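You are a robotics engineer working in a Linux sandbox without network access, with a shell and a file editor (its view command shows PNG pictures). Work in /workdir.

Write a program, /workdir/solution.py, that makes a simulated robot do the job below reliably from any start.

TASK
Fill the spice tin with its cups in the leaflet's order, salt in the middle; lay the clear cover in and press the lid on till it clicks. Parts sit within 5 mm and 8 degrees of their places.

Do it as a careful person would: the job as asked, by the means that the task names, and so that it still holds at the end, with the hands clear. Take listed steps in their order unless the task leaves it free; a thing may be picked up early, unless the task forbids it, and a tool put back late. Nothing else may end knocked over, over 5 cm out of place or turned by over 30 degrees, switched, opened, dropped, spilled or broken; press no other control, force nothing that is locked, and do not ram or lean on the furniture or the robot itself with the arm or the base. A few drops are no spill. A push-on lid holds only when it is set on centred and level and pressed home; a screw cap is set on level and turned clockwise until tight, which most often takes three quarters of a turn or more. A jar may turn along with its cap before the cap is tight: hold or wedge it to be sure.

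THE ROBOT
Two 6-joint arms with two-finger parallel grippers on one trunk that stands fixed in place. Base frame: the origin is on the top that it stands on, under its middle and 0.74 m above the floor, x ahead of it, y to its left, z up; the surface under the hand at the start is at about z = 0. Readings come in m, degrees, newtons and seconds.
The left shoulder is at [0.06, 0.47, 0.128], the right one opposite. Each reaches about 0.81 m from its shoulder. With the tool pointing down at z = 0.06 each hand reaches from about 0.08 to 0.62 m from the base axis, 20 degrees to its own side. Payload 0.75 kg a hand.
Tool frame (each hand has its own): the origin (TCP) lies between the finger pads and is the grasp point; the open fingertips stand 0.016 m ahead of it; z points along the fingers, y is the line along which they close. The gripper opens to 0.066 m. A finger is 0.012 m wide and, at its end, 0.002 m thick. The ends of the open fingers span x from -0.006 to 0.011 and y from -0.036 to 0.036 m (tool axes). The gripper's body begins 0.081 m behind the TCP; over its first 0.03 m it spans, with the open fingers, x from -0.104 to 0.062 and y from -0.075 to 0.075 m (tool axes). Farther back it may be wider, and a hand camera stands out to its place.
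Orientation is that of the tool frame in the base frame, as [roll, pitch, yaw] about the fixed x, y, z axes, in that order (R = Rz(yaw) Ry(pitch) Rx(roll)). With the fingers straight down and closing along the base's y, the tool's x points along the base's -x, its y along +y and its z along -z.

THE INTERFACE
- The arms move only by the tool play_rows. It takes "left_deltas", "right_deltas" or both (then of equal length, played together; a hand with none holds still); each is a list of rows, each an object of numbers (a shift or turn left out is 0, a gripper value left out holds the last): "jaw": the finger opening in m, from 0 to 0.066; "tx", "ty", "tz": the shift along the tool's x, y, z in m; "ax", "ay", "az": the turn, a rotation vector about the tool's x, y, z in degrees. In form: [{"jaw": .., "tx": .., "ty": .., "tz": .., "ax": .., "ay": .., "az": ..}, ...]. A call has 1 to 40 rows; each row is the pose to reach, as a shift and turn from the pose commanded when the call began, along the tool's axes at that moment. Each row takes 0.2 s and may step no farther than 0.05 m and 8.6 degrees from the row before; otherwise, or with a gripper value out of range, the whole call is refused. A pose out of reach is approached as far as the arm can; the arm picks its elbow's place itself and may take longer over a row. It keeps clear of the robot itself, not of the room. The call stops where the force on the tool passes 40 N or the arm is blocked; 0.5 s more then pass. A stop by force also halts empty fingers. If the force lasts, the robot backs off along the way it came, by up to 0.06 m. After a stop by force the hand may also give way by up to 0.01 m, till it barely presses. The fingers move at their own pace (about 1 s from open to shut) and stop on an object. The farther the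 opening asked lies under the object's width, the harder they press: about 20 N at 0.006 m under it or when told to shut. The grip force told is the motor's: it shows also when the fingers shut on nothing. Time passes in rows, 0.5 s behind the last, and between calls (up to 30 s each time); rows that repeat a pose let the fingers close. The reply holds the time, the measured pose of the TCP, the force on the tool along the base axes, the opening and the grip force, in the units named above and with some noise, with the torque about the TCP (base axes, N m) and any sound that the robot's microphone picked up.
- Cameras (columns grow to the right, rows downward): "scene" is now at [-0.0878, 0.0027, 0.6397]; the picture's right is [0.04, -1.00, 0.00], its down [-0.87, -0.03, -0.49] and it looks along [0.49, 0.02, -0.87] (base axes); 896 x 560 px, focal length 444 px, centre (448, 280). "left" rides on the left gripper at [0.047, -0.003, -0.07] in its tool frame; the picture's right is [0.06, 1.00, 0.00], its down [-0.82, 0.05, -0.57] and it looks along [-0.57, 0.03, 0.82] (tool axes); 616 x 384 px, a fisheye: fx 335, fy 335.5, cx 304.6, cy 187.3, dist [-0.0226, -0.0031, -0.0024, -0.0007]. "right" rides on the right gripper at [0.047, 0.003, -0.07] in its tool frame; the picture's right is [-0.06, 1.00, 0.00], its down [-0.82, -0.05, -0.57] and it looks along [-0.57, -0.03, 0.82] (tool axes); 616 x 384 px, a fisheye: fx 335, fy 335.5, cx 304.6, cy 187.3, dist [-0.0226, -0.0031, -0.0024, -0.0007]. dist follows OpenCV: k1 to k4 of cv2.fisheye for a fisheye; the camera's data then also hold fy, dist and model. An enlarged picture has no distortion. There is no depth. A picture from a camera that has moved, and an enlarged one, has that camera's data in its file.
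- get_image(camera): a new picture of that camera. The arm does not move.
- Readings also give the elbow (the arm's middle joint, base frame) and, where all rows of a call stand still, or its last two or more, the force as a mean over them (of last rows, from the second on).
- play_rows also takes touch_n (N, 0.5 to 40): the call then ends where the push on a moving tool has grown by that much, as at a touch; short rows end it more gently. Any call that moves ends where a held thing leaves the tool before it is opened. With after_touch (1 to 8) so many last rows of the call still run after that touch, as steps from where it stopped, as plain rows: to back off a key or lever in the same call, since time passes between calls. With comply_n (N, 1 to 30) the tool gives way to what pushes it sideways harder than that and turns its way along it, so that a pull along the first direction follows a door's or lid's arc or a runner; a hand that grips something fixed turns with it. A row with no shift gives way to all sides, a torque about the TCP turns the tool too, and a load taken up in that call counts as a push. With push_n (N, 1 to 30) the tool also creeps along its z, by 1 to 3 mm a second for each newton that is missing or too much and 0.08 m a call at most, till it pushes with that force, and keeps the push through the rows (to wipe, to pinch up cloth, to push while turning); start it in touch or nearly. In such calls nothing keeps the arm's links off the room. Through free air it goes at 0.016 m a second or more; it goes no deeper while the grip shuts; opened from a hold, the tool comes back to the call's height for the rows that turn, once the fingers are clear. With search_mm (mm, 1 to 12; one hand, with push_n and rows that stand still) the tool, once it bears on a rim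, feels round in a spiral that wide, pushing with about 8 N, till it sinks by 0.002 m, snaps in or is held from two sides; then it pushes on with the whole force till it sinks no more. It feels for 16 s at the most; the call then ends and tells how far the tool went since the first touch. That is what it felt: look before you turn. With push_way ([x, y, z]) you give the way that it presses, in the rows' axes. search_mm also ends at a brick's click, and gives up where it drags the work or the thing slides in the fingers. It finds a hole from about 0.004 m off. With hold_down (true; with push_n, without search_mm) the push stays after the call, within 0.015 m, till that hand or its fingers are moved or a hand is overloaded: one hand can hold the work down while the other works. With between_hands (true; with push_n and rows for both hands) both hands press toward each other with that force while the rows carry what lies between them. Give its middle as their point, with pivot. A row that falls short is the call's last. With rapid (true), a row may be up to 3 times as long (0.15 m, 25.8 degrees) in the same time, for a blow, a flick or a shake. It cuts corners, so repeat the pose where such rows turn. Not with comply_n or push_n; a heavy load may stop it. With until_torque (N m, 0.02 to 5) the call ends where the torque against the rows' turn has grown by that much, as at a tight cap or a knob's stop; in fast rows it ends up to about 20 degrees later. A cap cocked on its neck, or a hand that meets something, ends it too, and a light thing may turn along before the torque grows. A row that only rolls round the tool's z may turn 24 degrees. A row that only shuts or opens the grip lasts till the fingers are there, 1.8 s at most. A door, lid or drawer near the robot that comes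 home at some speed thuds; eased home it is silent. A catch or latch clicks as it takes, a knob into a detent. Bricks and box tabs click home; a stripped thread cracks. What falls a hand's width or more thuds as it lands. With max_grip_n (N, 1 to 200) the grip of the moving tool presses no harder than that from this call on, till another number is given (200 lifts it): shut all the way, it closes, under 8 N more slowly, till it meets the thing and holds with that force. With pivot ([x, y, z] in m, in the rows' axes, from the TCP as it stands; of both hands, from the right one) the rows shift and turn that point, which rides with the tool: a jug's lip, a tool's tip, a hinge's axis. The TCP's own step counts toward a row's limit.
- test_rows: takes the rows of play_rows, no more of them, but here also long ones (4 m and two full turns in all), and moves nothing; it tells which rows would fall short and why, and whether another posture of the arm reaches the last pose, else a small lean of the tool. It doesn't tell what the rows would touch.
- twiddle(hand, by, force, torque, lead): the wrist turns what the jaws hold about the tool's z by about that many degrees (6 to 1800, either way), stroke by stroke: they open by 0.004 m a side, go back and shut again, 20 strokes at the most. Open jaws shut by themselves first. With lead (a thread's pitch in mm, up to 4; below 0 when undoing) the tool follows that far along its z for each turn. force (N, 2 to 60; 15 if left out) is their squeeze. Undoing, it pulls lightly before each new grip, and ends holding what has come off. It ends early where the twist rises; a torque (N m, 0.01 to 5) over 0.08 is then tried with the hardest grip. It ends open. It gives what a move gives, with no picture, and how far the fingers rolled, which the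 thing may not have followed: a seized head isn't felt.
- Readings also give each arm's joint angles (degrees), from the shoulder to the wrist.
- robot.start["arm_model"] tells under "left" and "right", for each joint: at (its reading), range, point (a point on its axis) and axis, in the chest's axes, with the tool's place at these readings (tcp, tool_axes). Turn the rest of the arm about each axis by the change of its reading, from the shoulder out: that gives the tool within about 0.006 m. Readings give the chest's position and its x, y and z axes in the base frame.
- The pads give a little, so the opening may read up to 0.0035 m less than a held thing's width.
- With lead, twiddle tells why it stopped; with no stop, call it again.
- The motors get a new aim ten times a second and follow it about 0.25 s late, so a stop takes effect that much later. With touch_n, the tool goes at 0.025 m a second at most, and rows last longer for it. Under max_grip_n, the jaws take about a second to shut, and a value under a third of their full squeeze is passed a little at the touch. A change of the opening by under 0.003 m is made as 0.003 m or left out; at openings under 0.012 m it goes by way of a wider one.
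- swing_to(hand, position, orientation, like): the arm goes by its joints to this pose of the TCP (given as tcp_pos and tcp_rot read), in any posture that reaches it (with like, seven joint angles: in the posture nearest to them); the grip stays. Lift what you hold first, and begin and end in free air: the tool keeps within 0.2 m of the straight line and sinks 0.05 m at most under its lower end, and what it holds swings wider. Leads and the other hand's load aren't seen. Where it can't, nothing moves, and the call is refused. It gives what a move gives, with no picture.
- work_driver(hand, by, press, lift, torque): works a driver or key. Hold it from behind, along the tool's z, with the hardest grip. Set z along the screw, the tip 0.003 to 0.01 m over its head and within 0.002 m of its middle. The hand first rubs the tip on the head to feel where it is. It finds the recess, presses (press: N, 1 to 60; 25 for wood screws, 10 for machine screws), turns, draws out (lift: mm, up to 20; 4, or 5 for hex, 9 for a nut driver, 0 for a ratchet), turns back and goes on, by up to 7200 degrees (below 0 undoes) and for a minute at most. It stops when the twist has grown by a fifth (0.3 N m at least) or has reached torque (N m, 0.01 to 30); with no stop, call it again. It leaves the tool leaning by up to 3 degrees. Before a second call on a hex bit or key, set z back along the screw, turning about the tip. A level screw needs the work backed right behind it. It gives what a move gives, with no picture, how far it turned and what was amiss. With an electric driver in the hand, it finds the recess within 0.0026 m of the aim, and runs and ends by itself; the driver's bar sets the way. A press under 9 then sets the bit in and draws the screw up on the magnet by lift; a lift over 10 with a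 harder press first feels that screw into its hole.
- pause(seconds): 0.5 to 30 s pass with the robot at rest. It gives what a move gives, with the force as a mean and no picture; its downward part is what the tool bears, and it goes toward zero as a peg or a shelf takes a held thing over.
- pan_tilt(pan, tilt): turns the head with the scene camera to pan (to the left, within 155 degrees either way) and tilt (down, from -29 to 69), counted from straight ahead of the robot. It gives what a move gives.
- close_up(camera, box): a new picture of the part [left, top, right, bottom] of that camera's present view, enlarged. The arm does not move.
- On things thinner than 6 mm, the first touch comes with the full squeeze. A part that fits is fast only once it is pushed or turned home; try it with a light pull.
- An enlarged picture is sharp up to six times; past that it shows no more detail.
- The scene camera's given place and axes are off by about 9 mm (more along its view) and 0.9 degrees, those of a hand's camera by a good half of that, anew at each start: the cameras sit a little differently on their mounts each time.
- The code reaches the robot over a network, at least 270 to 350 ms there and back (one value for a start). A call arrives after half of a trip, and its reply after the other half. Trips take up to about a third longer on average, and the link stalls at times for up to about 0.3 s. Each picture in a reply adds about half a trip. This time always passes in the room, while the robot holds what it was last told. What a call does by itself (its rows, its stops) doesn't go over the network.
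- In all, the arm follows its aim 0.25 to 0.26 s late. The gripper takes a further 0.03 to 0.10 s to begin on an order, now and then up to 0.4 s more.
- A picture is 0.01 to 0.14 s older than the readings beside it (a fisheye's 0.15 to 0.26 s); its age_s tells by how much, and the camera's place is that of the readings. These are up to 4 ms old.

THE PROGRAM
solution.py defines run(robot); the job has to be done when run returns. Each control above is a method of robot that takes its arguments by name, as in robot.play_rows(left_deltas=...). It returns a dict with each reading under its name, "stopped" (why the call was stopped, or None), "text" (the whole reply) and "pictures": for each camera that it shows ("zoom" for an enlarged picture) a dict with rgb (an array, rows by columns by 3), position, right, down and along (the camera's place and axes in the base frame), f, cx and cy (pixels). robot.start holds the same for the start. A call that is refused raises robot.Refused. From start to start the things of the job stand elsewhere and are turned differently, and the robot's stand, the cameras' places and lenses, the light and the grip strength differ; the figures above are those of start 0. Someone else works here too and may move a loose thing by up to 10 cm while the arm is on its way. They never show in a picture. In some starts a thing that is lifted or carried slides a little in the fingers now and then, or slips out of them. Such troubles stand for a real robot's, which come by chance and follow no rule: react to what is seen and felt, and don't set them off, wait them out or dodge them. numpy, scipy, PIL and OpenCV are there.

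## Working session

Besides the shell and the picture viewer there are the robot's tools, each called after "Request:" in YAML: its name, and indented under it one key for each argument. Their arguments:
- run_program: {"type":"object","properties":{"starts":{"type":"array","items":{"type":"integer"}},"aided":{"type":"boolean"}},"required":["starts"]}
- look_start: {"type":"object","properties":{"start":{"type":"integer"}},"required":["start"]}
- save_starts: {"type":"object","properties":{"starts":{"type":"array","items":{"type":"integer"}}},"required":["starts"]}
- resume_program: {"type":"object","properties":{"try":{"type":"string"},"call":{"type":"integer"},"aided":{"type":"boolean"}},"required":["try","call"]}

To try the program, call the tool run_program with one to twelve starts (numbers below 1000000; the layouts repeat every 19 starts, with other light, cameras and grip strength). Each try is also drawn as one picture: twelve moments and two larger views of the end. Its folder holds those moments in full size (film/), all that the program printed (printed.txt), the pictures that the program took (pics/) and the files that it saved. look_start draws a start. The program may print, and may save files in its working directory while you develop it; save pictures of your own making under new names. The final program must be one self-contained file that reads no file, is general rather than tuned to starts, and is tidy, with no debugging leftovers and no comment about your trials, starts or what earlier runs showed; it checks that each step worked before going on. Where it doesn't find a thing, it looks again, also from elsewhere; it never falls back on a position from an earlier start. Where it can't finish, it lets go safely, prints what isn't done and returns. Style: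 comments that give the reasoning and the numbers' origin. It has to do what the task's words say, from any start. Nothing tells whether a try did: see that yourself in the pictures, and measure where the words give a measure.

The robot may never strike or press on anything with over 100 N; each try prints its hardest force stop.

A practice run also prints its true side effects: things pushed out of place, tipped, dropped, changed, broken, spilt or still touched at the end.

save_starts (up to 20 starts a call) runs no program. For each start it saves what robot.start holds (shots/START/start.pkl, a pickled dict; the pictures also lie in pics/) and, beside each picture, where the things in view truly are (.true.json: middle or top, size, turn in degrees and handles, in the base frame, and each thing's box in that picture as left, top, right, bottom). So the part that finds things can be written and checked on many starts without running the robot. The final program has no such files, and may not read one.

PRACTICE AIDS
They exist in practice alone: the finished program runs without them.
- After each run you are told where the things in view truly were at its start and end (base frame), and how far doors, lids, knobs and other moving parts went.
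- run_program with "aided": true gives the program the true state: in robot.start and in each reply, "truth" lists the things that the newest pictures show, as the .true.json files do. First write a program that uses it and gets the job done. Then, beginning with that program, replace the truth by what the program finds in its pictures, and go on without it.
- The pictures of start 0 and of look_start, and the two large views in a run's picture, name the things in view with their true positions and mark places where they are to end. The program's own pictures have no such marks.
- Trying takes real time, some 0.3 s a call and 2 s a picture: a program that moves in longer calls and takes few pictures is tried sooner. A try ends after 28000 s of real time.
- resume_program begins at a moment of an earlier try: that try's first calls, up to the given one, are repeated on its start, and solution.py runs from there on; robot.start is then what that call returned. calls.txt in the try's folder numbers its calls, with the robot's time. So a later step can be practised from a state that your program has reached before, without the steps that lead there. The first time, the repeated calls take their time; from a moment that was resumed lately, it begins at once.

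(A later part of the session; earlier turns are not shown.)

```bash
cd /workdir && cat src/p5*.py
```

```text
# ---------------------------------------------------------------- the scene camera

# The spices' colours under white light, as red, green and blue.
SPICES = {"salt": (237, 237, 230), "oregano": (128, 146, 81), "chilli": (172, 60, 46), "turmeric": (241, 190, 66),
          "cumin": (100, 70, 47), "peppercorn": (77, 72, 66), "coriander": (189, 162, 112)}
SPICE_DEPTH = 0.009     # under the cup's rim
# A cup with one side over the board's edge leans by up to some 25 degrees.
CUP_AXES = [Z] + leaning([12, 24], 8)


def hue(colour):
    """Red and blue against green, and brightness, as logarithms: so a change of
    light shifts all alike.  Brightness varies with shadow and counts for less."""
    red, green, blue = np.log(np.asarray(colour) + 10.0).T
    return np.stack([red - green, 0.7 * (blue - green), 0.35 * green], -1)


def at_height(point, eye, z):
    """Where the line of sight to a point passes this height."""
    return eye + (point - eye) * (z - eye[2]) / (point[2] - eye[2])


def inside(tin, part):
    return norm((part.middle - tin.top)[:2]) < TIN_BORE - 0.01


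def cup_outline(cup, tin, eye):
    outline = cup.outline()
    return outline.only(past(tin, eye, outline.points))


def spice_colour(view, cup, tin):
    points = np.vstack([cup.circle(radius, SPICE_DEPTH, 24) for radius in (0.004, 0.008, 0.012, 0.016)])
    points = points[past(tin, view.eye, points)]
    colours = view.colours(points) if len(points) else np.empty((0, 3))
    colours = colours[~np.isnan(colours[:, 0])]
    return hue(np.median(colours, 0)) if len(colours) else np.full(3, 9.0)


def hollowness(view, cup, tin):
    """Evidence that a cup's top end is its mouth (over 0) or its foot (under 0).  In the mouth, the
    spice meets the far wall in an edge with a contrast of 6 or more; the flat foot has 3 or less there."""
    edge = cup.circle(0.027, SPICE_DEPTH, 96)
    sights = view.eye - edge
    through = edge + SPICE_DEPTH * sights / (sights @ cup.axis)[:, None]
    edge = edge[(norm(through - cup.top) < 0.0245) & past(tin, view.eye, edge - 0.006 * Z)]   # well clear of rims
    if unit(view.eye - cup.top) @ cup.axis < 0.35 or len(edge) < 15:
        return 0
    inward = unit(cup.top - SPICE_DEPTH * cup.axis - edge) - cup.axis
    bands = np.array([view.colours(edge + offset * inward) for offset in np.arange(-0.0015, 0.0016, 0.0003)])
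    steps = contrast((bands[4:] - bands[:-4]) / grain(bands[2:-2]))
    return np.log(np.median(steps, 1).max() / 4.5 + 0.1)


def match_spices(names, colours, weights=1):
    """For each of these spices, the index of the colour that matches it best, allowing for the light's
    colour.  Weights tell how much each pairing is trusted.  A spice without a near match is left out."""
    known = hue([SPICES[name] for name in names])
    light = np.zeros(3)
    for _ in range(3):
        misfit = norm(colours[None] - light - known[:, None])
        spices, picks = linear_sum_assignment(weights * np.exp(-(misfit / 0.25) ** 2), maximize=True)
        light = np.median(colours[picks] - known[spices], 0)
    return {names[spice]: pick for spice, pick in zip(spices, picks) if misfit[spice, pick] < 0.33}


def in_line(part, other, eye):
    """Whether two fits lie on one line of sight, and so are of one thing."""
    return part.shape is other.shape and norm(np.cross(part.middle - other.middle, unit(other.middle - eye))) < 0.02


def board_outline():
    corners = np.c_[BOARD_HALF * [[1, 1], [-1, 1], [-1, -1], [1, -1]], np.zeros(4)]
    return Outline.join([Outline.edge(corners[k - 1], corners[k], 20) for k in range(4)])


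class Scene:
    """What stands where, as the scene camera sees it."""
    # The corners of four overlapping close-ups of the table within the arms' reach.
    QUARTERS = [((x0, y0), (x1, y1)) for x0, x1 in ((-0.06, 0.26), (0.24, 0.58))
                for y0, y1 in ((-0.52, 0.01), (-0.01, 0.52))]

    def __init__(self, robot):
        self.robot = robot
        self.parts = {}
        self.mount = np.eye(4)      # the camera's true place, in the axes of its given one
        self.whole = self.board = None
        self.earlier = None         # the whole view when nothing was missing

    @property
    def tin(self):
        return self.parts["tin"]

    def aim(self, pan, tilt):
        self.robot.pan_tilt(pan=pan, tilt=tilt)
        self.look()

    def look(self):
        picture = self.robot.get_image(camera="scene")["pictures"]["scene"]
        self.whole = View(picture, View.given_place(picture) @ self.mount)
        return self.whole

    def close_up(self, points):
        pixels = self.whole.project(points)
        box = np.clip([pixels.min(0), pixels.max(0)], 0, self.whole.image.shape[1::-1])
        picture = self.robot.close_up(camera="scene", box=box.ravel().tolist())["pictures"]["zoom"]
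        return View(picture, View.given_place(picture) @ self.mount)

    def close_up_over(self, low, high):
        corners = product((low[0] - 0.03, high[0] + 0.03), (low[1] - 0.03, high[1] + 0.03), [0.04])
        return self.close_up(np.array(list(corners)))

    def close_up_of(self, part, margin=0.015):
        return self.close_up(np.vstack([part.circle(part.shape.radius + margin, depth) for depth in (-0.02, 0.03)]))

    def find_tin(self):
        """Find the tin, and level the camera on it: its rim is a level circle at a known height."""
        rim = BOARD_TOP + TIN.height
        heights = rim + np.array([0, -0.02, 0.02, -0.04, 0.04])     # the camera may be far off along its view
        for _, rough in search(self.whole, TIN, (0.05, -0.4), (0.55, 0.4), 4, heights, doubt=(0.015, 2)):
            view = self.close_up_of(rough, 0.03)
            tin, quality = fit_part(view, replace(rough, axis=Z), 0.015, 2, 0.01)
            lid = Part(LID, tin.top + LID.rings[-1][0] * Z, Z)      # its ring is as large as the tin's rim
            if quality > max(TIN.least, fit_part(view, lid, 0.01, 2, 0.005)[1]) and between(tin.axis, Z) < 5:
                if "tin" not in self.parts:
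                    along = view.place[:3, 2]
                    change = pose(along * (rim - tin.top[2]) / along[2]) @ about(tin.top, align(tin.axis, Z))
                    self.mount = inverse(view.place) @ change @ view.place
                    self.whole.place, tin = change @ self.whole.place, tin.moved(change)
                self.parts["tin"] = Part(TIN, at_height(tin.top, self.whole.eye, rim), Z)
                return
        if "tin" not in self.parts:     # else the lid may hide it; the hands check it in any case
            raise Trouble("the tin was not found")

    def find_board(self):
        top_view = TopView(self.whole, (0, -0.6), (0.7, 0.6), BOARD_TOP)
        turns = [pose(axes=spin(angle, Z)) for angle in range(-15, 16)]
        for _, place, which in top_view.peaks([board_outline().moved(T) for T in turns], 1):
            rough = pose(place) @ turns[which]
            motion, quality = fit(self.whole, board_outline().moved(rough), place, [0.004, 0.004, 0.002, 0, 0, 1], 6)
            if quality > 0.3:
                self.board = pose(-BOARD_TOP * Z) @ motion @ rough
                return
        raise Trouble("the board was not found")

    def read_leaflet(self):
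        """Each spice's angle in the ring (None for the middle), in the order of filling.  The leaflet's
        steps fill the ring clockwise from the left; its last drawing shows it from above at half size."""
        angles = 90 - 60 * np.arange(6)
        middles = RING / 2 * toward(angles)
        circles = [(0 * Z, TIN.radius / 2)] + [(middle, CUP.radius / 2) for middle in middles]
        drawing = Outline.join([Part(CUP, middle, Z).ring(0, radius, radius, 32) for middle, radius in circles])
        sheet = self.board @ pose([BOARD_HALF[0] + 0.02, 0, 0], spin(-60, Y))
        low, high = np.array([[-0.02, -0.27], [0.17, -0.04]])
        view = self.close_up(apply(sheet, np.array(list(product(*zip(low, high), [0])))))
        view.place = inverse(sheet) @ view.place
        for _, place, _ in TopView(view, low, high, 0).peaks([drawing], 3):
            motion, quality = fit(view, drawing.moved(pose(place)), place, [0.004, 0.004, 0.02, 3, 3, 3], 12)
            discs = [Part(CUP, place + middle, Z).moved(motion).circle(0.007) for middle in middles]
            printed = np.nan_to_num([np.median(view.colours(disc), 0) for disc in discs])
            picks = match_spices(list(SPICES)[1:], hue(printed / 0.6))      # the print is that much darker
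            if quality > 0.45 and len(picks) == len(angles):
                return {"salt": None, **{name: angles[picks[name]] for name in sorted(picks, key=picks.get)}}
        raise Trouble("the leaflet was not read")

    def printed(self, part):
        """Whether this is one of the leaflet's drawings."""
        x, y, _ = apply(inverse(self.board), part.top)
        return x > BOARD_HALF[0] and abs(y) < LEAFLET_HALF + 0.05

    def survey(self):
        """Find the cups, the lid and the cover, wherever they are."""
        found = {CUP: [], LID: [], COVER: []}
        for low, high in self.QUARTERS:
            view = self.close_up_over(low, high)
            for shape, count, axes in ((CUP, 10, CUP_AXES), (LID, 2, [Z]), (COVER, 4, [Z])):
                for quality, part in search(view, shape, low, high, count, [BOARD_TOP + shape.height], axes):
                    if not self.printed(part) and not inside(self.tin, part) and abs(part.foot[2]) < 0.035:
                        colour = spice_colour(view, part, self.tin) if shape is CUP else None
                        found[shape].append((quality, part, colour))
        before, self.parts = self.parts, {"tin": self.tin}
        for name, shape, least in (("lid", LID, 0.4), ("cover", COVER, 0.3)):
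            free = [(quality, part) for quality, part, _ in found[shape] if quality > least
                    and all(norm((part.top - other.top)[:2]) > 0.1 for other in self.parts.values())]
            if free:
                self.parts[name] = max(free, key=lambda entry: entry[0])[1]
        self.name_cups(found[CUP] + self.cups_in_tin(), before)

    def gaps(self, name, part, points):
        """How far points on or near the named part are from the table and all other things."""
        x, y, z = np.moveaxis(apply(inverse(self.board), points), -1, 0)
        # The table's height is known better than the places of things: it needs 5 mm less of a margin.
        floor = z + 0.005 - BOARD_TOP * (abs(x) < BOARD_HALF[0] + 0.005) * (abs(y) < BOARD_HALF[1] + 0.005)
        # The leaflet leans back from the board's far edge by 30 degrees; some of that is kept as a margin.
        leaflet = np.maximum(BOARD_HALF[0] + 0.003 + 0.4 * z - x, abs(y) - LEAFLET_HALF)
        return np.min([floor, leaflet] + [other.gap(points, other is self.tin and inside(other, part))
                                          for key, other in self.parts.items()
                                          if key != name and norm(other.top - part.top) < other.shape.radius + 0.25], 0)

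    def fallen(self, view, name, point, reach=0.06):
        """The named part, lying any way up near a point: fits as (quality, part), the best first.
        Those that would float, or sink into something, are left out."""
        shape = {"cover": COVER, "lid": LID}.get(name, CUP)

        def possible(part):
            points = np.vstack([part.outline().points, part.circle(shape.grip_width / 2, shape.height)])
            return (abs(self.gaps(name, part, points).min()) < 0.02 and not self.printed(part)
                    and not any(in_line(part, other, view.eye) for key, other in self.parts.items() if key != name))

        found = []
        for part in islice(filter(possible, search_fallen(view, shape, point, reach)), 20):
            for doubt in ((0.01, 8, 0.008), (0.005, 4, 0.003)):     # the silhouette changes with the pose
                part, quality = fit_part(view, part, *doubt, self.tin)
            if quality > 0.3 and possible(part):
                found.append((quality, part))
        return sorted(found, key=lambda entry: -entry[0])

    def changes(self):
        """The spots whose look has changed most since nothing was missing."""
        grid = np.moveaxis(np.mgrid[-0.05:0.56:0.004, -0.55:0.55:0.004, 0.04:1], 0, -1)[:, :, 0]
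        now, then = (view.sample(view.project(grid)) for view in (self.look(), self.earlier or self.whole))
        change = cv2.blur(np.minimum(contrast((now - then) / grain(then)), 20), (14, 14))   # over a cup's width
        cells = np.argwhere((change == maximum_filter(change, 21)) & (change > 4))
        return [grid[cell] for cell in sorted(map(tuple, cells), key=lambda cell: -change[cell])[:5]]

    def measure(self, name):
        """Measure a loose part in a close-up of its own, trying each way that it may lean.
        Returns whether it stands there, the right way up."""
        part = self.parts.get(name)
        if part is None or part.shape is CUP and inside(self.tin, part):
            return part is not None
        view = self.close_up_of(part)
        axes = [part.axis] + (CUP_AXES[:1] + CUP_AXES[9:] if part.shape is CUP else [])
        part, quality = max((fit_part(view, replace(part, axis=axis), 0.005, 5, 0.008) for axis in axes),
                            key=lambda result: result[1])
        self.parts[name] = replace(part, axis=Z) if part.tilt < 4 else part
        # The mouth of a lying cup passes fairly well for that of a leaning one.
        rivals = self.fallen(view, name, part.middle) if part.tilt > 4 else []
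        on_its_head = part.shape is CUP and hollowness(view, part, self.tin) < -0.5
        return not on_its_head and quality > max([part.shape.least] + [
            score for score, rival in rivals if rival.tilt > FALLEN])

    def shows(self, part):
        """Whether the cover or the lid sits in its place.  Of the cover, only the knob shows in the tin."""
        view = self.close_up_of(self.tin)
        outline = part.outline_from(view.eye)
        if part.shape is COVER:
            outline = outline.only(norm((outline.points - part.top)[:, :2]) < 0.02)
        motion, quality = fit(view, outline, part.top, [0.003, 0.003, 0.002, 1, 1, 0], 25)
        seen = part.moved(motion)
        return quality > 0.3 and norm(seen.top - part.top) < 0.005 and seen.tilt < 3

    def cups_in_tin(self):
        view = self.close_up_of(self.tin)
        cups = []
        middle = self.seat(None).top
        heights = middle[2] + np.array([0, CUP.height])     # one that has dropped may stand on the others
        for quality, rough in search(view, CUP, middle - 0.065, middle + 0.065, 12, heights):
            if quality > 0.2 and inside(self.tin, rough):
                cup, quality = self.fit_in_tin(view, rough)
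                cups.append((quality, cup, spice_colour(view, cup, self.tin)))
        return cups

    def names_in_tin(self):
        return [name for name, part in self.parts.items() if part.shape is CUP and inside(self.tin, part)]

    def check_tin(self):
        """Measure the tin and the cups in it again, in one close-up."""
        view = self.close_up_of(self.tin)
        tin, quality = fit_part(view, self.tin, (0.003, 0.003, 0.0003), 0.2, 0.012)
        if quality < 0.45:
            raise Trouble("the tin is not where it was")
        self.parts["tin"] = Part(TIN, np.r_[tin.top[:2], self.tin.top[2]], Z)
        for name in self.names_in_tin():
            self.parts[name], quality = self.fit_in_tin(view, self.parts[name])
            if quality < 0.33:
                raise Trouble(f"the {name} cup is not where it was put")

    def fit_in_tin(self, view, rough):
        """A cup in the tin.  One that stands on the floor is measured best at the floor's known height."""
        outline = cup_outline(rough, self.tin, view.eye)
        motion, quality = fit(view, outline, rough.top, [0.004] * 3 + [5, 5, 0], 30)
        cup, floor = rough.moved(motion), self.seat(None).top[2]
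        if abs(cup.top[2] - floor) < 0.006 and between(cup.axis, Z) < 4:
            cup = Part(CUP, at_height(cup.top, view.eye, floor), Z)
            motion, quality = fit(view, cup_outline(cup, self.tin, view.eye), cup.top, [0.001, 0.001, 0, 0, 0, 0], 3)
            cup = cup.moved(motion)
        return cup, quality

    def name_cups(self, candidates, before):
        """Name the cups by their spices' colours.  One that stands where a cup stood is likely that one."""
        cups = []
        for entry in sorted(candidates, key=lambda entry: -entry[0]):
            if entry[0] > 0.33 and all(cup.gap(entry[1].middle) > 0.01 and not in_line(entry[1], cup, self.whole.eye)
                                       for _, cup, _ in cups):
                cups.append(entry)
        if cups:
            weights = [[min(quality, 0.7) + 0.3 * (name in before and norm(before[name].top - cup.top) < 0.01)
                        for quality, cup, _ in cups] for name in SPICES]
            colours = np.array([colour for _, _, colour in cups])
            for name, pick in match_spices(list(SPICES), colours, np.array(weights)).items():
                self.parts[name] = cups[pick][1]

    def seat(self, angle):
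        """A cup in its place: in the middle (None), or in the ring at this angle."""
        offset = 0 if angle is None else RING * self.board[:3, :3] @ toward(angle)
        return Part(CUP, self.tin.foot + offset + (TIN_FLOOR + CUP.height) * Z, Z)

    def room_at(self, angle, name):
        """The spot within 2 mm of a seat that best clears the other cups' rims, on which a cup
        would catch.  The wall is higher and only guides it, so it needs no margin."""
        seat = self.seat(angle)
        shifts = np.array(list(product(*[np.arange(-0.002, 0.0021, 0.00025)] * 2, [0])))
        tops = seat.top + shifts[norm(shifts) < 0.0021]
        costs = norm(tops - seat.top) ** 2
        costs[norm((tops - self.tin.top)[:, :2]) > TIN_BORE - CUP.radius] = np.inf
        for other in set(self.names_in_tin()) - {name}:
            gaps = norm((tops - self.parts[other].top)[:, :2]) - 2 * CUP.radius
            costs += 3 * np.maximum(0.0035 - gaps, 0) ** 2
        return Part(CUP, tops[costs.argmin()], Z)
```

```bash
cd /workdir && cat src/p6*.py
```

```text
# ---------------------------------------------------------------- the job

STEPS = ("filling the tin", "laying the cover in", "pressing the lid on")
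HEAD_AIMS = ((0, 60), (0, 54), (8, 57), (-8, 57))       # pan and tilt; each shows all that the arms can reach


class Job:
    def __init__(self, robot):
        self.arms = [Arm(robot, side) for side in ("left", "right")]
        self.scene = Scene(robot)
        self.order = None           # see Scene.read_leaflet
        self.steps_done = 0
        self.clicked = False        # whether the lid has
        self.nudges = Counter()
        self.take = None            # how the part in the hand was taken

    # ---- what a hand's camera measures

    def sight(self, arm, name, part):
        """A part that is about to be gripped."""
        seen, quality = fit_part(arm.look(), part, 0.005, 3, 0.012, self.scene.tin)
        if quality < part.shape.least - 0.07 * (part.tilt > FALLEN):    # its sides mirror what lies behind
            raise Trouble(f"the {name} is not where it was")
        return replace(seen, axis=Z) if seen.tilt < 3 else seen

    def check_hold(self, arm, name):
        """Measure how the part sits in the fingers now.  Returns the picture, with the part masked out."""
        for _ in range(2):
            if not arm.holds():
                raise Trouble(f"the {name} has slipped out of the fingers")
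            view = arm.look(masked=arm.held.shape is not CUP)      # a cup is all between the fingers
            T = arm.pose
            part = arm.held.moved(T)
            clear = copy.deepcopy(view)
            if part.shape is COVER:     # the tin's rim would be taken for the cover's faint edge
                clear.mask(*self.scene.tin.opaque())
            # Between flat pads it can only slide in their plane, and swing about the line between them.
            motion, quality = fit(clear, part.outline_from(view.eye), apply(T, PAD),
                                  [0.003, 0.001, 0.004, 1.5, 4, 1.5], 45, T[:3, :3])
            if quality > part.shape.least:
                break
            arm.set_jaw(0)
        else:
            raise Trouble(f"the {name} does not sit in the fingers as it should")
        part = part.moved(motion)
        arm.held = part.moved(inverse(T))
        view.mask(*part.opaque(), *arm.finger_pieces(T))
        return view

    def sight_place(self, arm, name, place):
        """Where this arm sees a place in the tin, past the part that it holds.
        The cups that are in the tin already give further rims to go by."""
        view, tin = self.check_hold(arm, name), self.scene.tin
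        outline = Outline.join([tin.outline(192)] + [cup_outline(self.scene.parts[other], tin, view.eye)
                                                     for other in self.scene.names_in_tin()])
        outline = outline.only(~np.isnan(view.colours(outline.points)[:, 0]))
        if len(outline.points) < 25:    # all but hidden: go by the scene camera
            return place
        motion, quality = fit(view, outline, place.top, [0.002] * 3 + [0.5] * 3, 25)
        if quality < 0.3:
            raise Trouble("the tin is not where it was")
        return place.moved(motion)

    def views_of(self, point, distance, wishes):
        """Pictures of a point by the nearer hand that can take them."""
        for arm in sorted(self.arms, key=lambda arm: norm(point - arm.link.shoulder)):
            views = []
            if arm.opening < 0.06:      # the fingers would hide it
                arm.set_jaw(WIDE_OPEN)
            for T in arm.viewpoints(point, distance, wishes):
                arm.travel(T)
                views.append(arm.look())
            if views:
                arm.travel(arm.rest_pose())
                return views
        return []

    def suspects(self, name):
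        """Where a missing part may lie.  The scene camera looks where something has changed, and into the
        tin; then the hands look there from above, and at last all over the table."""
        scene = self.scene
        spots = scene.changes() + [scene.tin.middle]
        found = [entry for spot in spots
                 for entry in scene.fallen(scene.close_up_over(spot - 0.07, spot + 0.07), name, spot)[:1]]
        yield from (part for _, part in sorted(found, key=lambda entry: -entry[0]))
        table = [np.array(spot) for spot in product((0.42, 0.15), (-0.3, 0, 0.3), [0.03])]
        for spot, reach in [*product(spots, [0.06]), *product(table, [0.16])]:
            for view in self.views_of(spot, 0.3, [(-90 * np.sign(spot[1] + 0.01), -20)]):
                yield from (part for quality, part in scene.fallen(view, name, spot, reach)[:1] if quality > 0.4)

    def find(self, name):
        """Look for a part that has fallen over or is hidden.  It counts as found once two of a hand's
        views agree on it.  These look from both ends of its axis too, to tell a cup's mouth from its foot."""
        scene = self.scene
        for rough in self.suspects(name):
            wishes = np.array([(0, 15), (90, -15), (180, 15), (-90, -15)]) + [heading_of(rough.axis), 0]
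            views = self.views_of(rough.middle, 0.19 + rough.shape.radius, wishes)
            fits = [entry for view in views for entry in scene.fallen(view, name, rough.middle, 0.03)[:1]]
            for _, part in sorted(fits, key=lambda entry: -entry[0]):
                if sum(norm(other.middle - part.middle) < 0.01 and abs(other.axis @ part.axis) > 0.98
                       for _, other in fits) > 1:
                    scene.parts[name] = self.mouth_first(part, views) if part.shape is CUP else part
                    return
        raise Trouble(f"the {name} was not found")

    def mouth_first(self, cup, views):
        """The cup, turned end for end if its mouth proves to be at the other end."""
        evidence = 0
        for view, (sign, guess) in product(views, ((1, cup), (-1, cup.flipped()))):
            seen, quality = fit_part(view, guess, 0.004, 4, 0.008, self.scene.tin)
            evidence += sign * hollowness(view, seen, self.scene.tin) if quality > 0.3 else 0
        return cup if evidence > 0 else cup.flipped()

    # ---- picking up and putting down

    def approach(self, take, name):
        """Bring the fingers to a part, measuring it twice on the way.  Returns it as measured."""
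        arm, part, opening = take.arm, take.source.part, take.source.opening(take.held)
        arm.set_jaw(max(opening, part.shape.grip_width))    # the fingers must not hide it
        T = hand_for(part, take.held, take.heading)
        for move, back in ((arm.travel, HOVER), (arm.step, 0.035)):
            move(T @ pose(-back * Z))
            seen = self.sight(arm, name, part)
            part, T = seen, pose(seen.top - part.top) @ about(part.top, align(part.axis, seen.axis)) @ T
        if opening < arm.opening - 0.003:
            arm.set_jaw(opening)
        if abs(arm.ease(T, -T[:3, 2])) > 0.005:
            raise Trouble(f"the fingers did not get down to the {name}")
        return part

    def pick(self, take, name):
        arm, source = take.arm, take.source
        part = self.approach(take, name)
        arm.set_jaw(0)
        if abs(arm.opening - width_of(take.held)) > 0.006:
            arm.set_jaw(source.opening(take.held))
            raise Trouble(f"the fingers did not close on the {name}")
        arm.held, arm.clicked = part.moved(inverse(arm.pose)), False
        self.take = take
        del self.scene.parts[name]
        arm.step(pose((0.045 if source.in_tin else 0.025) * Z) @ arm.pose)
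        if part.tilt < FALLEN:
            self.check_hold(arm, name)
        arm.travel(hand_for(source.above, arm.held, take.heading))

    def put_down(self, arm, stop, planned_heading):
        """Set the held part down for the time being; some millimetres do not matter."""
        cost, heading, _ = stop.best(arm, arm.held)
        heading = heading if np.isfinite(cost) else planned_heading
        arm.travel(hand_for(stop.above, arm.held, heading))
        arm.ease(hand_for(stop.part, arm.held, heading), aside=0.005)
        self.release(arm, stop.opening(arm.held))

    def lower(self, arm, name, goal, gate, slack):
        """Carry the held part over its goal in the tin, and lower it till at most `slack` is
        left.  Its foot first stops at the height `gate`, just over what it could catch on."""
        cost, heading, drop = goal.best(arm, arm.held)
        if np.isinf(cost):
            raise Trouble(f"the {name} cannot be put in as it is held")
        arm.travel(hand_for(goal.above, arm.held, heading))
        rise, aside = gate - goal.part.foot[2], np.zeros(3)
        T = pose(rise * Z) @ hand_for(self.sight_place(arm, name, goal.part), arm.held, heading)
        arm.ease(T, unit(apply(arm.pose - T, arm.held.foot)), 0.002)
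        for _ in range(3):
            place = self.sight_place(arm, name, goal.part).moved(pose(aside))
            T = hand_for(place, arm.held, heading)
            arm.ease(pose(rise * Z) @ T, aside=0.0008)
            if drop + arm.ease(pose(drop * Z) @ T, stride=0.012) < slack:
                return
            self.check_hold(arm, name)      # it may have slid down in the fingers, and so be in already
            part = arm.held.moved(arm.pose)
            left = (part.top - place.top)[2]
            if left < slack:
                return
            if between(part.axis, place.axis) > 0.7:    # it tips away from what it has caught on
                aside += 0.0012 * unit(part.axis - place.axis)
            arm.step(pose((rise - left + 0.003) * Z) @ arm.pose)
        raise Trouble(f"the {name} catches on something on its way in")

    def release(self, arm, opening):
        arm.set_jaw(opening)
        arm.held = None
        self.withdraw(arm)

    def withdraw(self, arm):
        """Back out along the fingers, and go to rest."""
        if arm.pose[2, 3] < 0.16:
            arm.step(arm.pose @ pose(-0.025 * Z))
            arm.step(arm.pose @ pose(-(HOVER - 0.025) * Z), 0.02)
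        arm.travel(arm.rest_pose())

    def clear_hands(self):
        """Put back what a hand still holds, and bring both to rest."""
        for arm in self.arms:
            if arm.holds():
                arm.step(pose(max(CARRY_FOOT - arm.held.moved(arm.pose).lowest, 0.005) * Z) @ arm.pose)
                self.put_down(arm, self.take.source, self.take.heading)
            elif arm.pose[2, 3] < 0.16:
                self.withdraw(arm)
            arm.swing_to_rest()

    def free_spots(self, name):
        """Points on the board with room for this part round them."""
        radius = self.scene.parts[name].shape.radius
        x, y = BOARD_HALF - radius - 0.015
        spots = apply(self.scene.board, np.array(list(product(np.linspace(-x, x, 4), np.linspace(-y, y, 11),
                                                              [BOARD_TOP]))))
        gaps = np.min([norm((spots - other.middle)[:, :2]) - other.shape.radius - radius
                       for key, other in self.scene.parts.items() if key != name], 0)
        return spots[gaps > 0.015]

    def relays(self, name, may_lay):
        """Places to put a part down at on its way, each with the stop that must follow and an extra cost.  A cup
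        that is hard to stand up at once is first laid down with its mouth toward a shoulder, the easiest way."""
        part = self.scene.parts[name]
        for spot in self.free_spots(name):
            standing = Stop(self.scene, name, Part(part.shape, spot + part.shape.height * Z, Z))
            way = 5 * norm(spot - part.middle)      # the longer it is carried, the likelier it slips
            yield standing, self.goal(name), way
            for arm in self.arms if may_lay and part.tilt > FALLEN else ():
                axis = toward(heading_of(arm.link.shoulder - spot))
                lying = Part(CUP, spot + CUP.radius * Z + CUP.height / 2 * axis, axis)
                yield Stop(self.scene, name, lying), standing, way + 8

    def relay(self, name, may_lay=True):
        """Stand a part that cannot go straight to its place on a free spot of the board."""
        takes = Stop(self.scene, name, self.scene.parts[name]).takes(self.arms)
        moves = [(take.cost + extra, take, stop, following) for stop, following, extra in self.relays(name, may_lay)
                 if (take := stop.easiest(takes))]
        for _, take, stop, following in sorted(moves, key=lambda move: move[0]):
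            onward = following.easiest(stop.takes(self.arms))
            if onward and onward.cost < 10:
                self.pick(take, name)
                self.put_down(take.arm, stop, stop.best(take.arm, take.held)[1])
                self.scene.parts[name] = stop.part
                return self.relay(name, False) if stop.part.tilt > FALLEN else self.scene.survey()
        raise Trouble(f"no hand can move the {name}")

    # ---- the steps

    def goal(self, name):
        tin = self.scene.tin
        if name == "lid":
            return Stop(self.scene, name, Part(LID, tin.top + (LID.height - LID_SKIRT) * Z, Z))
        if name == "cover":
            return Stop(self.scene, name, Part(COVER, self.scene.seat(None).top + COVER.height * Z, Z))
        # Between close neighbours there is no room for the fingertips, and a cup that
        # is two thirds in can only slide down into its place: it may be let go early.
        return Stop(self.scene, name, self.scene.room_at(self.order[name], name), (0, 0.004, 0.008))

    def fetch(self, name):
        """Pick a part up so that it can go to its place.  Returns the arm, or
        None if the part could only be moved to where that will be possible."""
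        if not self.scene.measure(name):
            self.find(name)
        elif None not in map(self.scene.parts.get, self.order):
            self.scene.earlier = self.scene.look()
        part = self.scene.parts[name]
        goal = self.goal(name)
        take = goal.easiest(Stop(self.scene, name, part).takes(self.arms))
        taken = part.shape is CUP and any(self.scene.parts[other].gap(goal.part.middle) < CUP.radius - 0.004
                                          for other in set(self.scene.names_in_tin()) - {name})
        if take is None or taken or part.tilt > FALLEN:
            self.relay(name)
            return None
        self.pick(take, name)
        return take.arm

    def put_cup(self, name):
        if arm := self.fetch(name):
            goal = self.goal(name)
            self.lower(arm, name, goal, goal.part.top[2] + 0.007, 0.014)
            self.release(arm, goal.opening(arm.held))
            self.scene.parts[name] = goal.part
            self.scene.check_tin()

    def nudge(self, name):
        """Shift a cup to its seat.  There is no room to grip it, so the fingertips
        go 6 mm into its mouth, which is clear of the spice, and spread till they fill it."""
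        self.nudges[name] += 1
        cup, seat = self.scene.parts[name], self.scene.seat(self.order[name])
        holds = [(hold(replace(CUP, grip_width=0.026), lean, 0, 0.001), 0) for lean in range(-10, 31, 5)]
        takes = Stop(self.scene, name, cup).takes(self.arms, holds)
        if not takes:
            raise Trouble(f"no hand can reach into the {name} cup")
        arm = takes[0].arm
        seen = self.approach(takes[0], name)
        arm.set_jaw(0.042)
        for _ in range(2):
            arm.step(pose(seat.top - cup.top) @ hand_for(seen, takes[0].held, takes[0].heading), 0.003)
        self.release(arm, 0.03)
        self.scene.parts[name] = seat
        self.scene.check_tin()

    def fill(self):
        """One move toward a full tin.  What is out of order is set right before the next cup goes in."""
        cups = {name: self.scene.parts.get(name) for name in self.order}
        misses = {name: norm(cups[name].top - self.scene.seat(self.order[name]).top)
                  for name in self.scene.names_in_tin()}
        lost = [name for name, cup in cups.items() if cup is None]
        # The camera measures a cup to about 1 mm, so 3.5 mm keeps it within the 5 mm allowed.
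        off = [name for name, miss in misses.items() if miss > 0.0035 or cups[name].tilt > 0]
        strays = [name for name in off if misses[name] > 0.02 or cups[name].tilt > 0 or self.nudges[name] > 3]
        waiting = [name for name in cups if name not in misses]
        if strays:      # these may hide others
            self.put_cup(max(strays, key=lambda name: cups[name].top[2]))
            self.nudges.clear()
        elif lost:
            self.find(lost[0])
            self.relay(lost[0])
        elif off:
            self.nudge(max(off, key=misses.get))
        elif waiting:
            self.put_cup(waiting[0])
        else:
            self.steps_done += 1

    def put_cover(self):
        if arm := self.fetch("cover"):
            goal = self.goal("cover")
            self.lower(arm, "cover", goal, self.scene.tin.top[2] + 0.02, 0.005)
            self.release(arm, goal.opening(arm.held))
            if not self.scene.shows(goal.part):
                raise Trouble("the cover does not lie in its place")
            self.steps_done += 1

    def put_lid(self):
        if self.clicked:    # it is fast now; to take it again would lift the tin
            if not self.scene.shows(self.goal("lid").part):
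                raise Trouble("the lid has clicked, but is not seen in its place")
            self.steps_done += 1
        elif arm := self.fetch("lid"):
            goal = self.goal("lid")
            try:
                self.lower(arm, "lid", goal, self.scene.tin.top[2] + 0.007, 0.004)
                arm.press(32)       # push fits go home under 30 N at the most
            finally:
                self.clicked = arm.clicked
                if self.clicked:
                    self.release(arm, LID.grip_width + 0.02)
            if not self.clicked:
                raise Trouble("the lid did not click")

    def take_stock(self):
        """Find the tin, the board and the leaflet; where that fails, with the head turned a little otherwise."""
        for pan, tilt in HEAD_AIMS:
            self.scene.aim(pan, tilt)
            try:
                self.scene.find_tin()
                self.scene.find_board()
                self.order = self.order or self.scene.read_leaflet()
                return
            except Trouble:
                if (pan, tilt) == HEAD_AIMS[-1]:
                    raise

    def work(self):
        """Take stock, and go on from wherever the job stands."""
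        self.clear_hands()
        self.take_stock()
        for arm in self.arms:
            if not arm.calibrated:
                calibrate(arm, self.scene.tin)
                arm.travel(arm.rest_pose())
        self.scene.survey()
        for _ in range(20):     # a job without mishaps takes ten moves
            (self.fill, self.put_cover, self.put_lid)[self.steps_done]()
            if self.steps_done == len(STEPS):
                return
        raise Trouble("the moves make no headway")


def run(robot):
    job = Job(robot)
    troubles = Counter()
    # Mishaps come by chance, so many are borne; the same one five times over will not go away.
    while troubles.total() < 20 and max(troubles.values(), default=0) < 5:
        try:
            job.work()
            print("Done: the cups, the cover and the lid are in their places.")
            return
        except (Trouble, robot.Refused) as trouble:
            print("Trouble:", trouble)
            troubles[str(trouble)] += 1
            for arm in job.arms:
                arm.shunned.append(arm.pose)
    try:
        job.clear_hands()
    except (Trouble, robot.Refused) as trouble:
        print("Trouble:", trouble)
    print("Not done:", ", ".join(STEPS[job.steps_done:]))
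```

```bash
cd /workdir && cat devtail.py tail_job.py tail_drop.py tail_lay.py lg.sh; cat t16.py; ls; ls runs | tail -30; df -h . | tail -1
```

```text
# ======== development only
import pickle, time, traceback
np.set_printoptions(precision=4,suppress=True,linewidth=220)
import builtins
_LOG=open('log.txt','w')
def print(*a,**k):
    builtins.print(*a,file=_LOG,flush=True)
    if a and str(a[0]).startswith(('Trouble','Not done','Done')): builtins.print('t=%.0f'%DEV['t'],*a)
DEV=dict(n=0,fits=[],truth={},calls=[],t=0)
class Proxy:
    def __init__(s,robot): s.r=robot; s.start=robot.start; s.Refused=robot.Refused; s.note(robot.start)
    def note(s,rep):
        for t in rep.get('truth') or []: DEV['truth'][t['name']]=t
        for k,p in (rep.get('pictures') or {}).items(): p['tag']='%03d_%s'%(DEV['n']+sum(c[1]=='pan_tilt' for c in DEV['calls']),k)
        DEV['t']=rep.get('t',DEV['t'])
    def __getattr__(s,name):
        f=getattr(s.r,name)
        def g(**kw):
            DEV['n']+=1; rep=f(**kw); s.note(rep)
            DEV['calls'].append((DEV['n'],name,kw,{k:v for k,v in rep.items() if k!='pictures'}))
            if name=='play_rows':
                extra=[l for l in rep['text'].split('\n') if not l.startswith(('t:','left_','right_','chest','head','left joints','right joints'))]
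                if extra: print('   [%d]'%DEV['n'],' / '.join(extra)[:300])
            return rep
        return g
_vi=View.__init__
def _init(s,picture,place): _vi(s,picture,place); s.tag=picture.get('tag')
View.__init__=_init
_fit=fit
def fit(view,outline,pivot,doubt,reach,axes=np.eye(3),**k):
    m,q=_fit(view,outline,pivot,doubt,reach,axes,**k)
    import sys
    fr=sys._getframe(1); who=fr.f_code.co_name+'<'+fr.f_back.f_code.co_name
    if 'search' not in who:
        DEV['fits'].append(dict(tag=view.tag,who=who,place=view.place.copy(),mask=np.packbits(np.isnan(view.image[...,0])),outline=(outline.points,outline.along,outline.half),pivot=pivot,doubt=doubt,reach=reach,axes=axes,motion=m,q=q))
        print('   fit',view.tag,who,'q %.2f'%q,'shift',np.round((apply(m,pivot)-pivot)*1e3,1),'turn',np.round(turn_of(m),1))
    return m,q
_step=Arm.step
def _st(s,T,*a,**k):
    p0=s.pose; _step(s,T,*a,**k); e=(s.pose-T)[:3,3]*1e3; A=spin(s.angles[0],Z)
    print('   step[%d] z %.1f err r,t,z'%(DEV['n'],s.pose[2,3]*1e3),np.round(e@A,1),'rot',np.round(turn_of(s.pose[:3,:3]@T[:3,:3].T)@A,1),'way',s.way[:3],'trim',np.round(s.trim[:3],2),'bend %.0f'%s.angles[2])
Arm.step=_st
def true_rel():
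    T=DEV['truth']
    if 'round spice tin' not in T: return
    c=np.array(T['round spice tin']['centre']); out=['tin %s'%c]
    for n,t in T.items():
        d=np.array(t.get('centre',[9,9,9]))-c
        if norm(d[:2])<0.09 and 'round' not in n and 'board' not in n: out.append('%s r%.0f a%.1f z%.0f t%s'%(n[:4],norm(d[:2])*1e3,heading_of(d),t['centre'][2]*1e3,t.get('tilt')))
    print('   TRUE',' | '.join(out))
def dev_run(f,robot):
    try: f(Proxy(robot))
    except Exception: print(traceback.format_exc()); builtins.print(traceback.format_exc()[-400:])
    finally: pickle.dump(DEV,open("dev.pkl","wb"))

_so=solve_offsets
def solve_offsets(a,tin,s):
    m=_so(a,tin,s); print('CAL',a.side,len(s),'miss %.1f'%(m*1e3),a.offsets.round(1),(a.shift*1e3).round(1),((a.mount-a.given_mount)[:3,3]*1e3).round(1),turn_of(inverse(a.given_mount)@a.mount).round(1)); return m
_ch=Job.check_hold
def _c(s,arm,name):
    v=_ch(s,arm,name); print('   held',name,(arm.held.top*1e3).round(1),'axis',np.degrees(arm.held.axis[:2]).round(1),'op',arm.opening); return v
Job.check_hold=_c
_ct=Scene.check_tin
def _t(s,*a):
    names=s.names_in_tin(); r=_ct(s,*a); true_rel(); print('   SEEN',' | '.join('%s r%.1f a%.1f z%.1f t%.0f'%(n[:4],norm((s.parts[n].top-s.tin.top)[:2])*1e3,heading_of(s.parts[n].top-s.tin.top),s.parts[n].top[2]*1e3,between(s.parts[n].axis,Z)) for n in names)); return r
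Scene.check_tin=_t
_run=run
def run(robot): dev_run(_run,robot)
_tr=Arm.travel
RNG={}
def _travel(arm,T):
    rng=RNG['r']
    if arm.held is not None and DEV.get('drops',0)<MAXDROPS and norm((arm.pose-T)[:2,3])>0.05 and rng.random()<(PCUP if arm.held.shape is CUP else PBIG):
        DEV['drops']=DEV.get('drops',0)+1
        arm.trim=np.zeros(6); R=arm.route(arm.pose,T); k=int(len(R)*rng.uniform(0.35,1)); kind={CUP:'cup',LID:'lid',COVER:'cover'}[arm.held.shape]
        f=arm.robot.play_rows
        def pr(**kw):
            key=arm.side+'_deltas'; rows=kw[key]
            for r in rows[min(max(k-2,0),len(rows)-1):]: r['jaw']=min(WIDE_OPEN,arm.opening+0.012)
            kw[key]=rows[:k+2]; return f(**kw)
        arm.robot.play_rows=pr
        try: arm.follow(R[:38])
        except Trouble: pass
        finally: del arm.robot.play_rows
        arm.aim=arm._likely_aim(); arm.play([arm.aim]*3,jaw=arm.opening+0.004 if arm.opening<0.06 else WIDE_OPEN); arm.held=None
        RNG['dropped']=True
        raise Trouble('test drop of %s %d'%(kind,DEV['drops']))
    _tr(arm,T)
Arm.travel=_travel
_sv=Scene.survey
def _survey(s):
    _sv(s)
    if RNG.pop('dropped',0):
        T=DEV['truth']; c=np.array(T['round spice tin']['centre']); o=[]
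        for n,t in T.items():
            if ('cup' in n or 'cover' in n or 'lid' in n) and (t['tilt']>5 or t['centre'][2]>0.04 or norm((np.array(t['centre'])-c)[:2])<0.09 and 'cup' not in n):
                o.append('%s r%.0f z%.0f t%d'%(n[:9],1e3*norm((np.array(t['centre'])-c)[:2]),1e3*t['centre'][2],t['tilt']))
        builtins.print('    ',', '.join(o),'| unseen:',[n for n in [*SPICES,'lid','cover'] if n not in s.parts])
Scene.survey=_survey
_run=run
def run(robot):
    RNG['r']=np.random.default_rng(int(abs(robot.start['left_tcp_pos'][0])*1e4)+SEED)
    dev_run(_run,robot)
KNOWN={}
_mf=Job.mouth_first
def _mouth(self,cup,views):
    r=_mf(self,cup,views)
    best=min(KNOWN.values(),key=lambda k:norm(k.middle-cup.middle)) if KNOWN else cup
    builtins.print('mouth %s %.0fmm'%('ok' if r.axis@best.axis>0 else 'WRONG',1e3*norm(r.middle-best.middle)),end='; ')
    print('MOUTH found',r.middle.round(3),r.axis.round(2),'known',best.middle.round(3),best.axis.round(2),'views',len(views))
    return r
Job.mouth_first=_mouth
_pd=Job.put_down
def _put(s,arm,stop,heading):
    print('PUT',arm.side,stop.part.middle.round(3),stop.part.axis.round(2),'held axis',arm.held.axis.round(2)); _pd(s,arm,stop,heading); KNOWN['x']=stop.part
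Job.put_down=_put
def record(job,name,known):
    S=job.scene; S.aim(0,60); t=DEV['truth'][name+' cup']; off=S.tin.middle-DEV['truth']['round spice tin']['centre']; c=np.array(t['centre'])+off
    builtins.print('\n',name,'t%.0f tilt'%DEV['t'],t['tilt'],'r %.0f z %.0f'%(1e3*norm((c-S.tin.top)[:2]),c[2]*1e3),'moved %.0f'%(1e3*norm(c-known.middle)),end='; ')
def lay(job,name,rng,where):
    S=job.scene; S.measure(name); S.earlier=S.look(); part=S.parts[name]; home=part.middle
    takes=Stop(S,name,part).takes(job.arms,[(hold(CUP,l,0.003*np.sign(l),0.019),0) for l in (35,45,55,-45,-55)])
    for _ in range(400):
        ax=toward(rng.uniform(0,360))
        if where=='out':
            c=home+rng.uniform(0,1)*(S.tin.top-home)+rng.normal(0,0.06,3)
            x,y,_=apply(inverse(S.board),c); c[2]=CUP.radius+BOARD_TOP*(abs(x)<BOARD_HALF[0])*(abs(y)<BOARD_HALF[1])+0.001
            if norm((c-S.tin.top)[:2])<0.1 or x>0.125 or abs(abs(x)-BOARD_HALF[0])<0.03 or abs(abs(y)-BOARD_HALF[1])<0.03: continue
        else:
            c=S.tin.top+rng.uniform(0,0.055)*toward(rng.uniform(0,360)); c[2]=BOARD_TOP+TIN_FLOOR+CUP.radius+0.003+CUP.height*(where!='in')
            if where!='in' and min([9]+[norm((S.parts[n].top-c)[:2]) for n in S.names_in_tin()])>0.035: continue
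        lying=Part(CUP,c+ax*0.019,ax); pts=np.vstack([lying.circle(0.028,d) for d in (0,0.019,0.038)])
        if not all(o.gap(pts,n=='tin' and where!='out').min()>0.002 for n,o in S.parts.items() if n!=name): continue
        stop=Stop(S,name,lying); take=stop.easiest(takes)
        if take and take.cost<16:
            job.pick(take,name); job.put_down(take.arm,stop,stop.best(take.arm,take.held)[1]); return lying
def _go(robot):
    job=Job(robot); job.clear_hands(); S=job.scene
    job.take_stock()
    for arm in job.arms:
        calibrate(arm,S.tin); arm.travel(arm.rest_pose())
    S.survey()
    rng=np.random.default_rng(int(abs(robot.start['left_tcp_pos'][0])*1e4)+SEED)
    def stock():
        job.clear_hands(); job.take_stock(); S.survey()
    for i,name in enumerate(job.order):
        if i>=LAST: break
        try:
            if rng.random()<0.6 and name in S.parts and name not in S.names_in_tin():
                where=rng.choice(['out','out','in','top'] if i>1 else ['out','in'])
                print('LAY',name,where); known=lay(job,name,rng,where)
                if known: record(job,name,known); stock()
        except Trouble as t: print('Trouble (laying):',t); stock()
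        for attempt in range(8):
            try:
                if name in S.names_in_tin() and S.parts[name].tilt==0 and norm(S.parts[name].top-S.seat(job.order[name]).top)<0.0035 and len(S.parts)==10: break
                print('FILL',name); job.fill()
            except Trouble as t:
                print('Trouble:',t)
                for arm in job.arms: arm.shunned.append(arm.pose)
                stock()
        else:
            builtins.print('FAILED',name); break
    builtins.print()
def run(robot): dev_run(_go,robot)
#!/bin/bash
# lg.sh RUN [grep -v pattern]: compact log
cat runs/$1*/log.txt | grep -v "fit_part<<genexpr>\|fit_in_tin<\|find_tin\|find_board\|find_mount\|<check_tin" | grep -v "${2:-zzzz}" | sed 's/ sd \[.*//; s/  */ /g' | cut -c1-220
from t3 import *
# fallen cups: can they be stood up?  modes: out wall in top gap head headin
rng=np.random.default_rng(int(sys.argv[2]) if len(sys.argv)>2 else 0); job.order=ORDER; names=list(ORDER); res=Counter()
chain=[]
def pick(take,name): chain.append('%s%.0f%s c%.1f'%(take.arm.side[0],lean(take.held),'E' if abs(take.held.axis[1])>.7 else '',take.cost)); del S.parts[name]
job.pick=pick; job.put_down=lambda *a:None; S.survey=lambda:None
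for mode in sys.argv[1].split(','):
 for trial in range(int(sys.argv[3]) if len(sys.argv)>3 else 12):
    s=int(rng.integers(19)); load(s); k=int(rng.integers(7)) if mode!='gap' else int(rng.integers(5,7)); name=names[k]; P=S.parts; home=P[name].middle
    for n in names[:k]: P[n]=S.seat(ORDER[n])
    within=mode in('in','top','gap','headin')
    for _ in range(3000):
        ax=toward(rng.uniform(0,360)) if 'head' not in mode else -Z; h=CUP.radius if 'head' not in mode else 0.019
        if not within:
            c=home+rng.uniform(0,1)*(S.tin.top-home)+rng.normal(0,0.03,3)
            x,y,_=apply(inverse(S.board),c); c[2]=h+BOARD_TOP*(abs(x)<BOARD_HALF[0])*(abs(y)<BOARD_HALF[1])
            if norm((c-S.tin.top)[:2])<0.1 or x>0.125: continue
        else:
            c=S.tin.top+rng.uniform(0,0.06)*toward(rng.uniform(0,360)); c[2]=BOARD_TOP+TIN_FLOOR+h+CUP.height*(mode=='top')
            if mode=='top' and min([9]+[norm((P[n].top-c)[:2]) for n in names[:k]])>0.03: continue
        part=Part(CUP,c+ax*0.019,ax); pts=np.vstack([part.circle(0.028,d) for d in (0,0.01,0.019,0.028,0.038)])
        if mode=='wall' and S.tin.gap(pts).min()>0.003: continue
        if all(o.gap(pts,n=='tin' and within).min()>-0.001 for n,o in P.items() if n!=name): break
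    else: continue
    P[name]=part; t0=time.time(); chain.clear()
    try: job.relay(name); out='ok%d'%len(chain)
    except Trouble: out='FAIL%d'%len(chain)+('' if Stop(S,name,P[name]).takes(job.arms) else 'notake')
    res[mode,out]+=1
    if 'FAIL' in out or len(sys.argv)>4: print(mode,s,name,c.round(3),'r%.0f'%(1e3*norm((c-S.tin.top)[:2])),'rel %.0f'%((heading_of(ax)-heading_of(c-S.tin.top))%180),out,chain,'%.0fs'%(time.time()-t0),flush=True)
print(sorted(res.items()))
an1.py
an2.py
an3.py
an4.py
an5.py
an6.py
an7.py
an8.py
an9.py
b.sh
cases.pkl
colours.pkl
dev.py
devtail.py
devtail_fric.py
ed.py
kin.py
lg.sh
lib0.py
mont.py
old
pics
runs
shots
solution.py
src
start0
t1.py
t10.py
t11.py
t12.py
t13.py
t14.py
t15.py
t16.py
t17.py
t18.py
t19.py
t2.py
t20.py
t21.py
t22.py
t23.py
t24.py
t25.py
t26.py
t3.py
t4.py
t5.py
t6.py
t7.py
t8.py
t9.py
tail_base.py
tail_drop.py
tail_job.py
tail_lay.py
tail_probe.py
tail_survey.py
tf.py
vis0.py
vis1.py
027_start56
027_start57
027_start58
027_start59
027_start60
027_start61
027_start62
027_start63
027_start64
028_start54
028_start55
028_start58
028_start59
028_start60
028_start61
028_start62
028_start65
029_start66
029_start67
029_start68
029_start69
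029_start70
029_start71
030_start67
031_start72
031_start73
031_start74
031_start75
031_start76
031_start77
/dev/vda        252G   11G   72G  13% /
```

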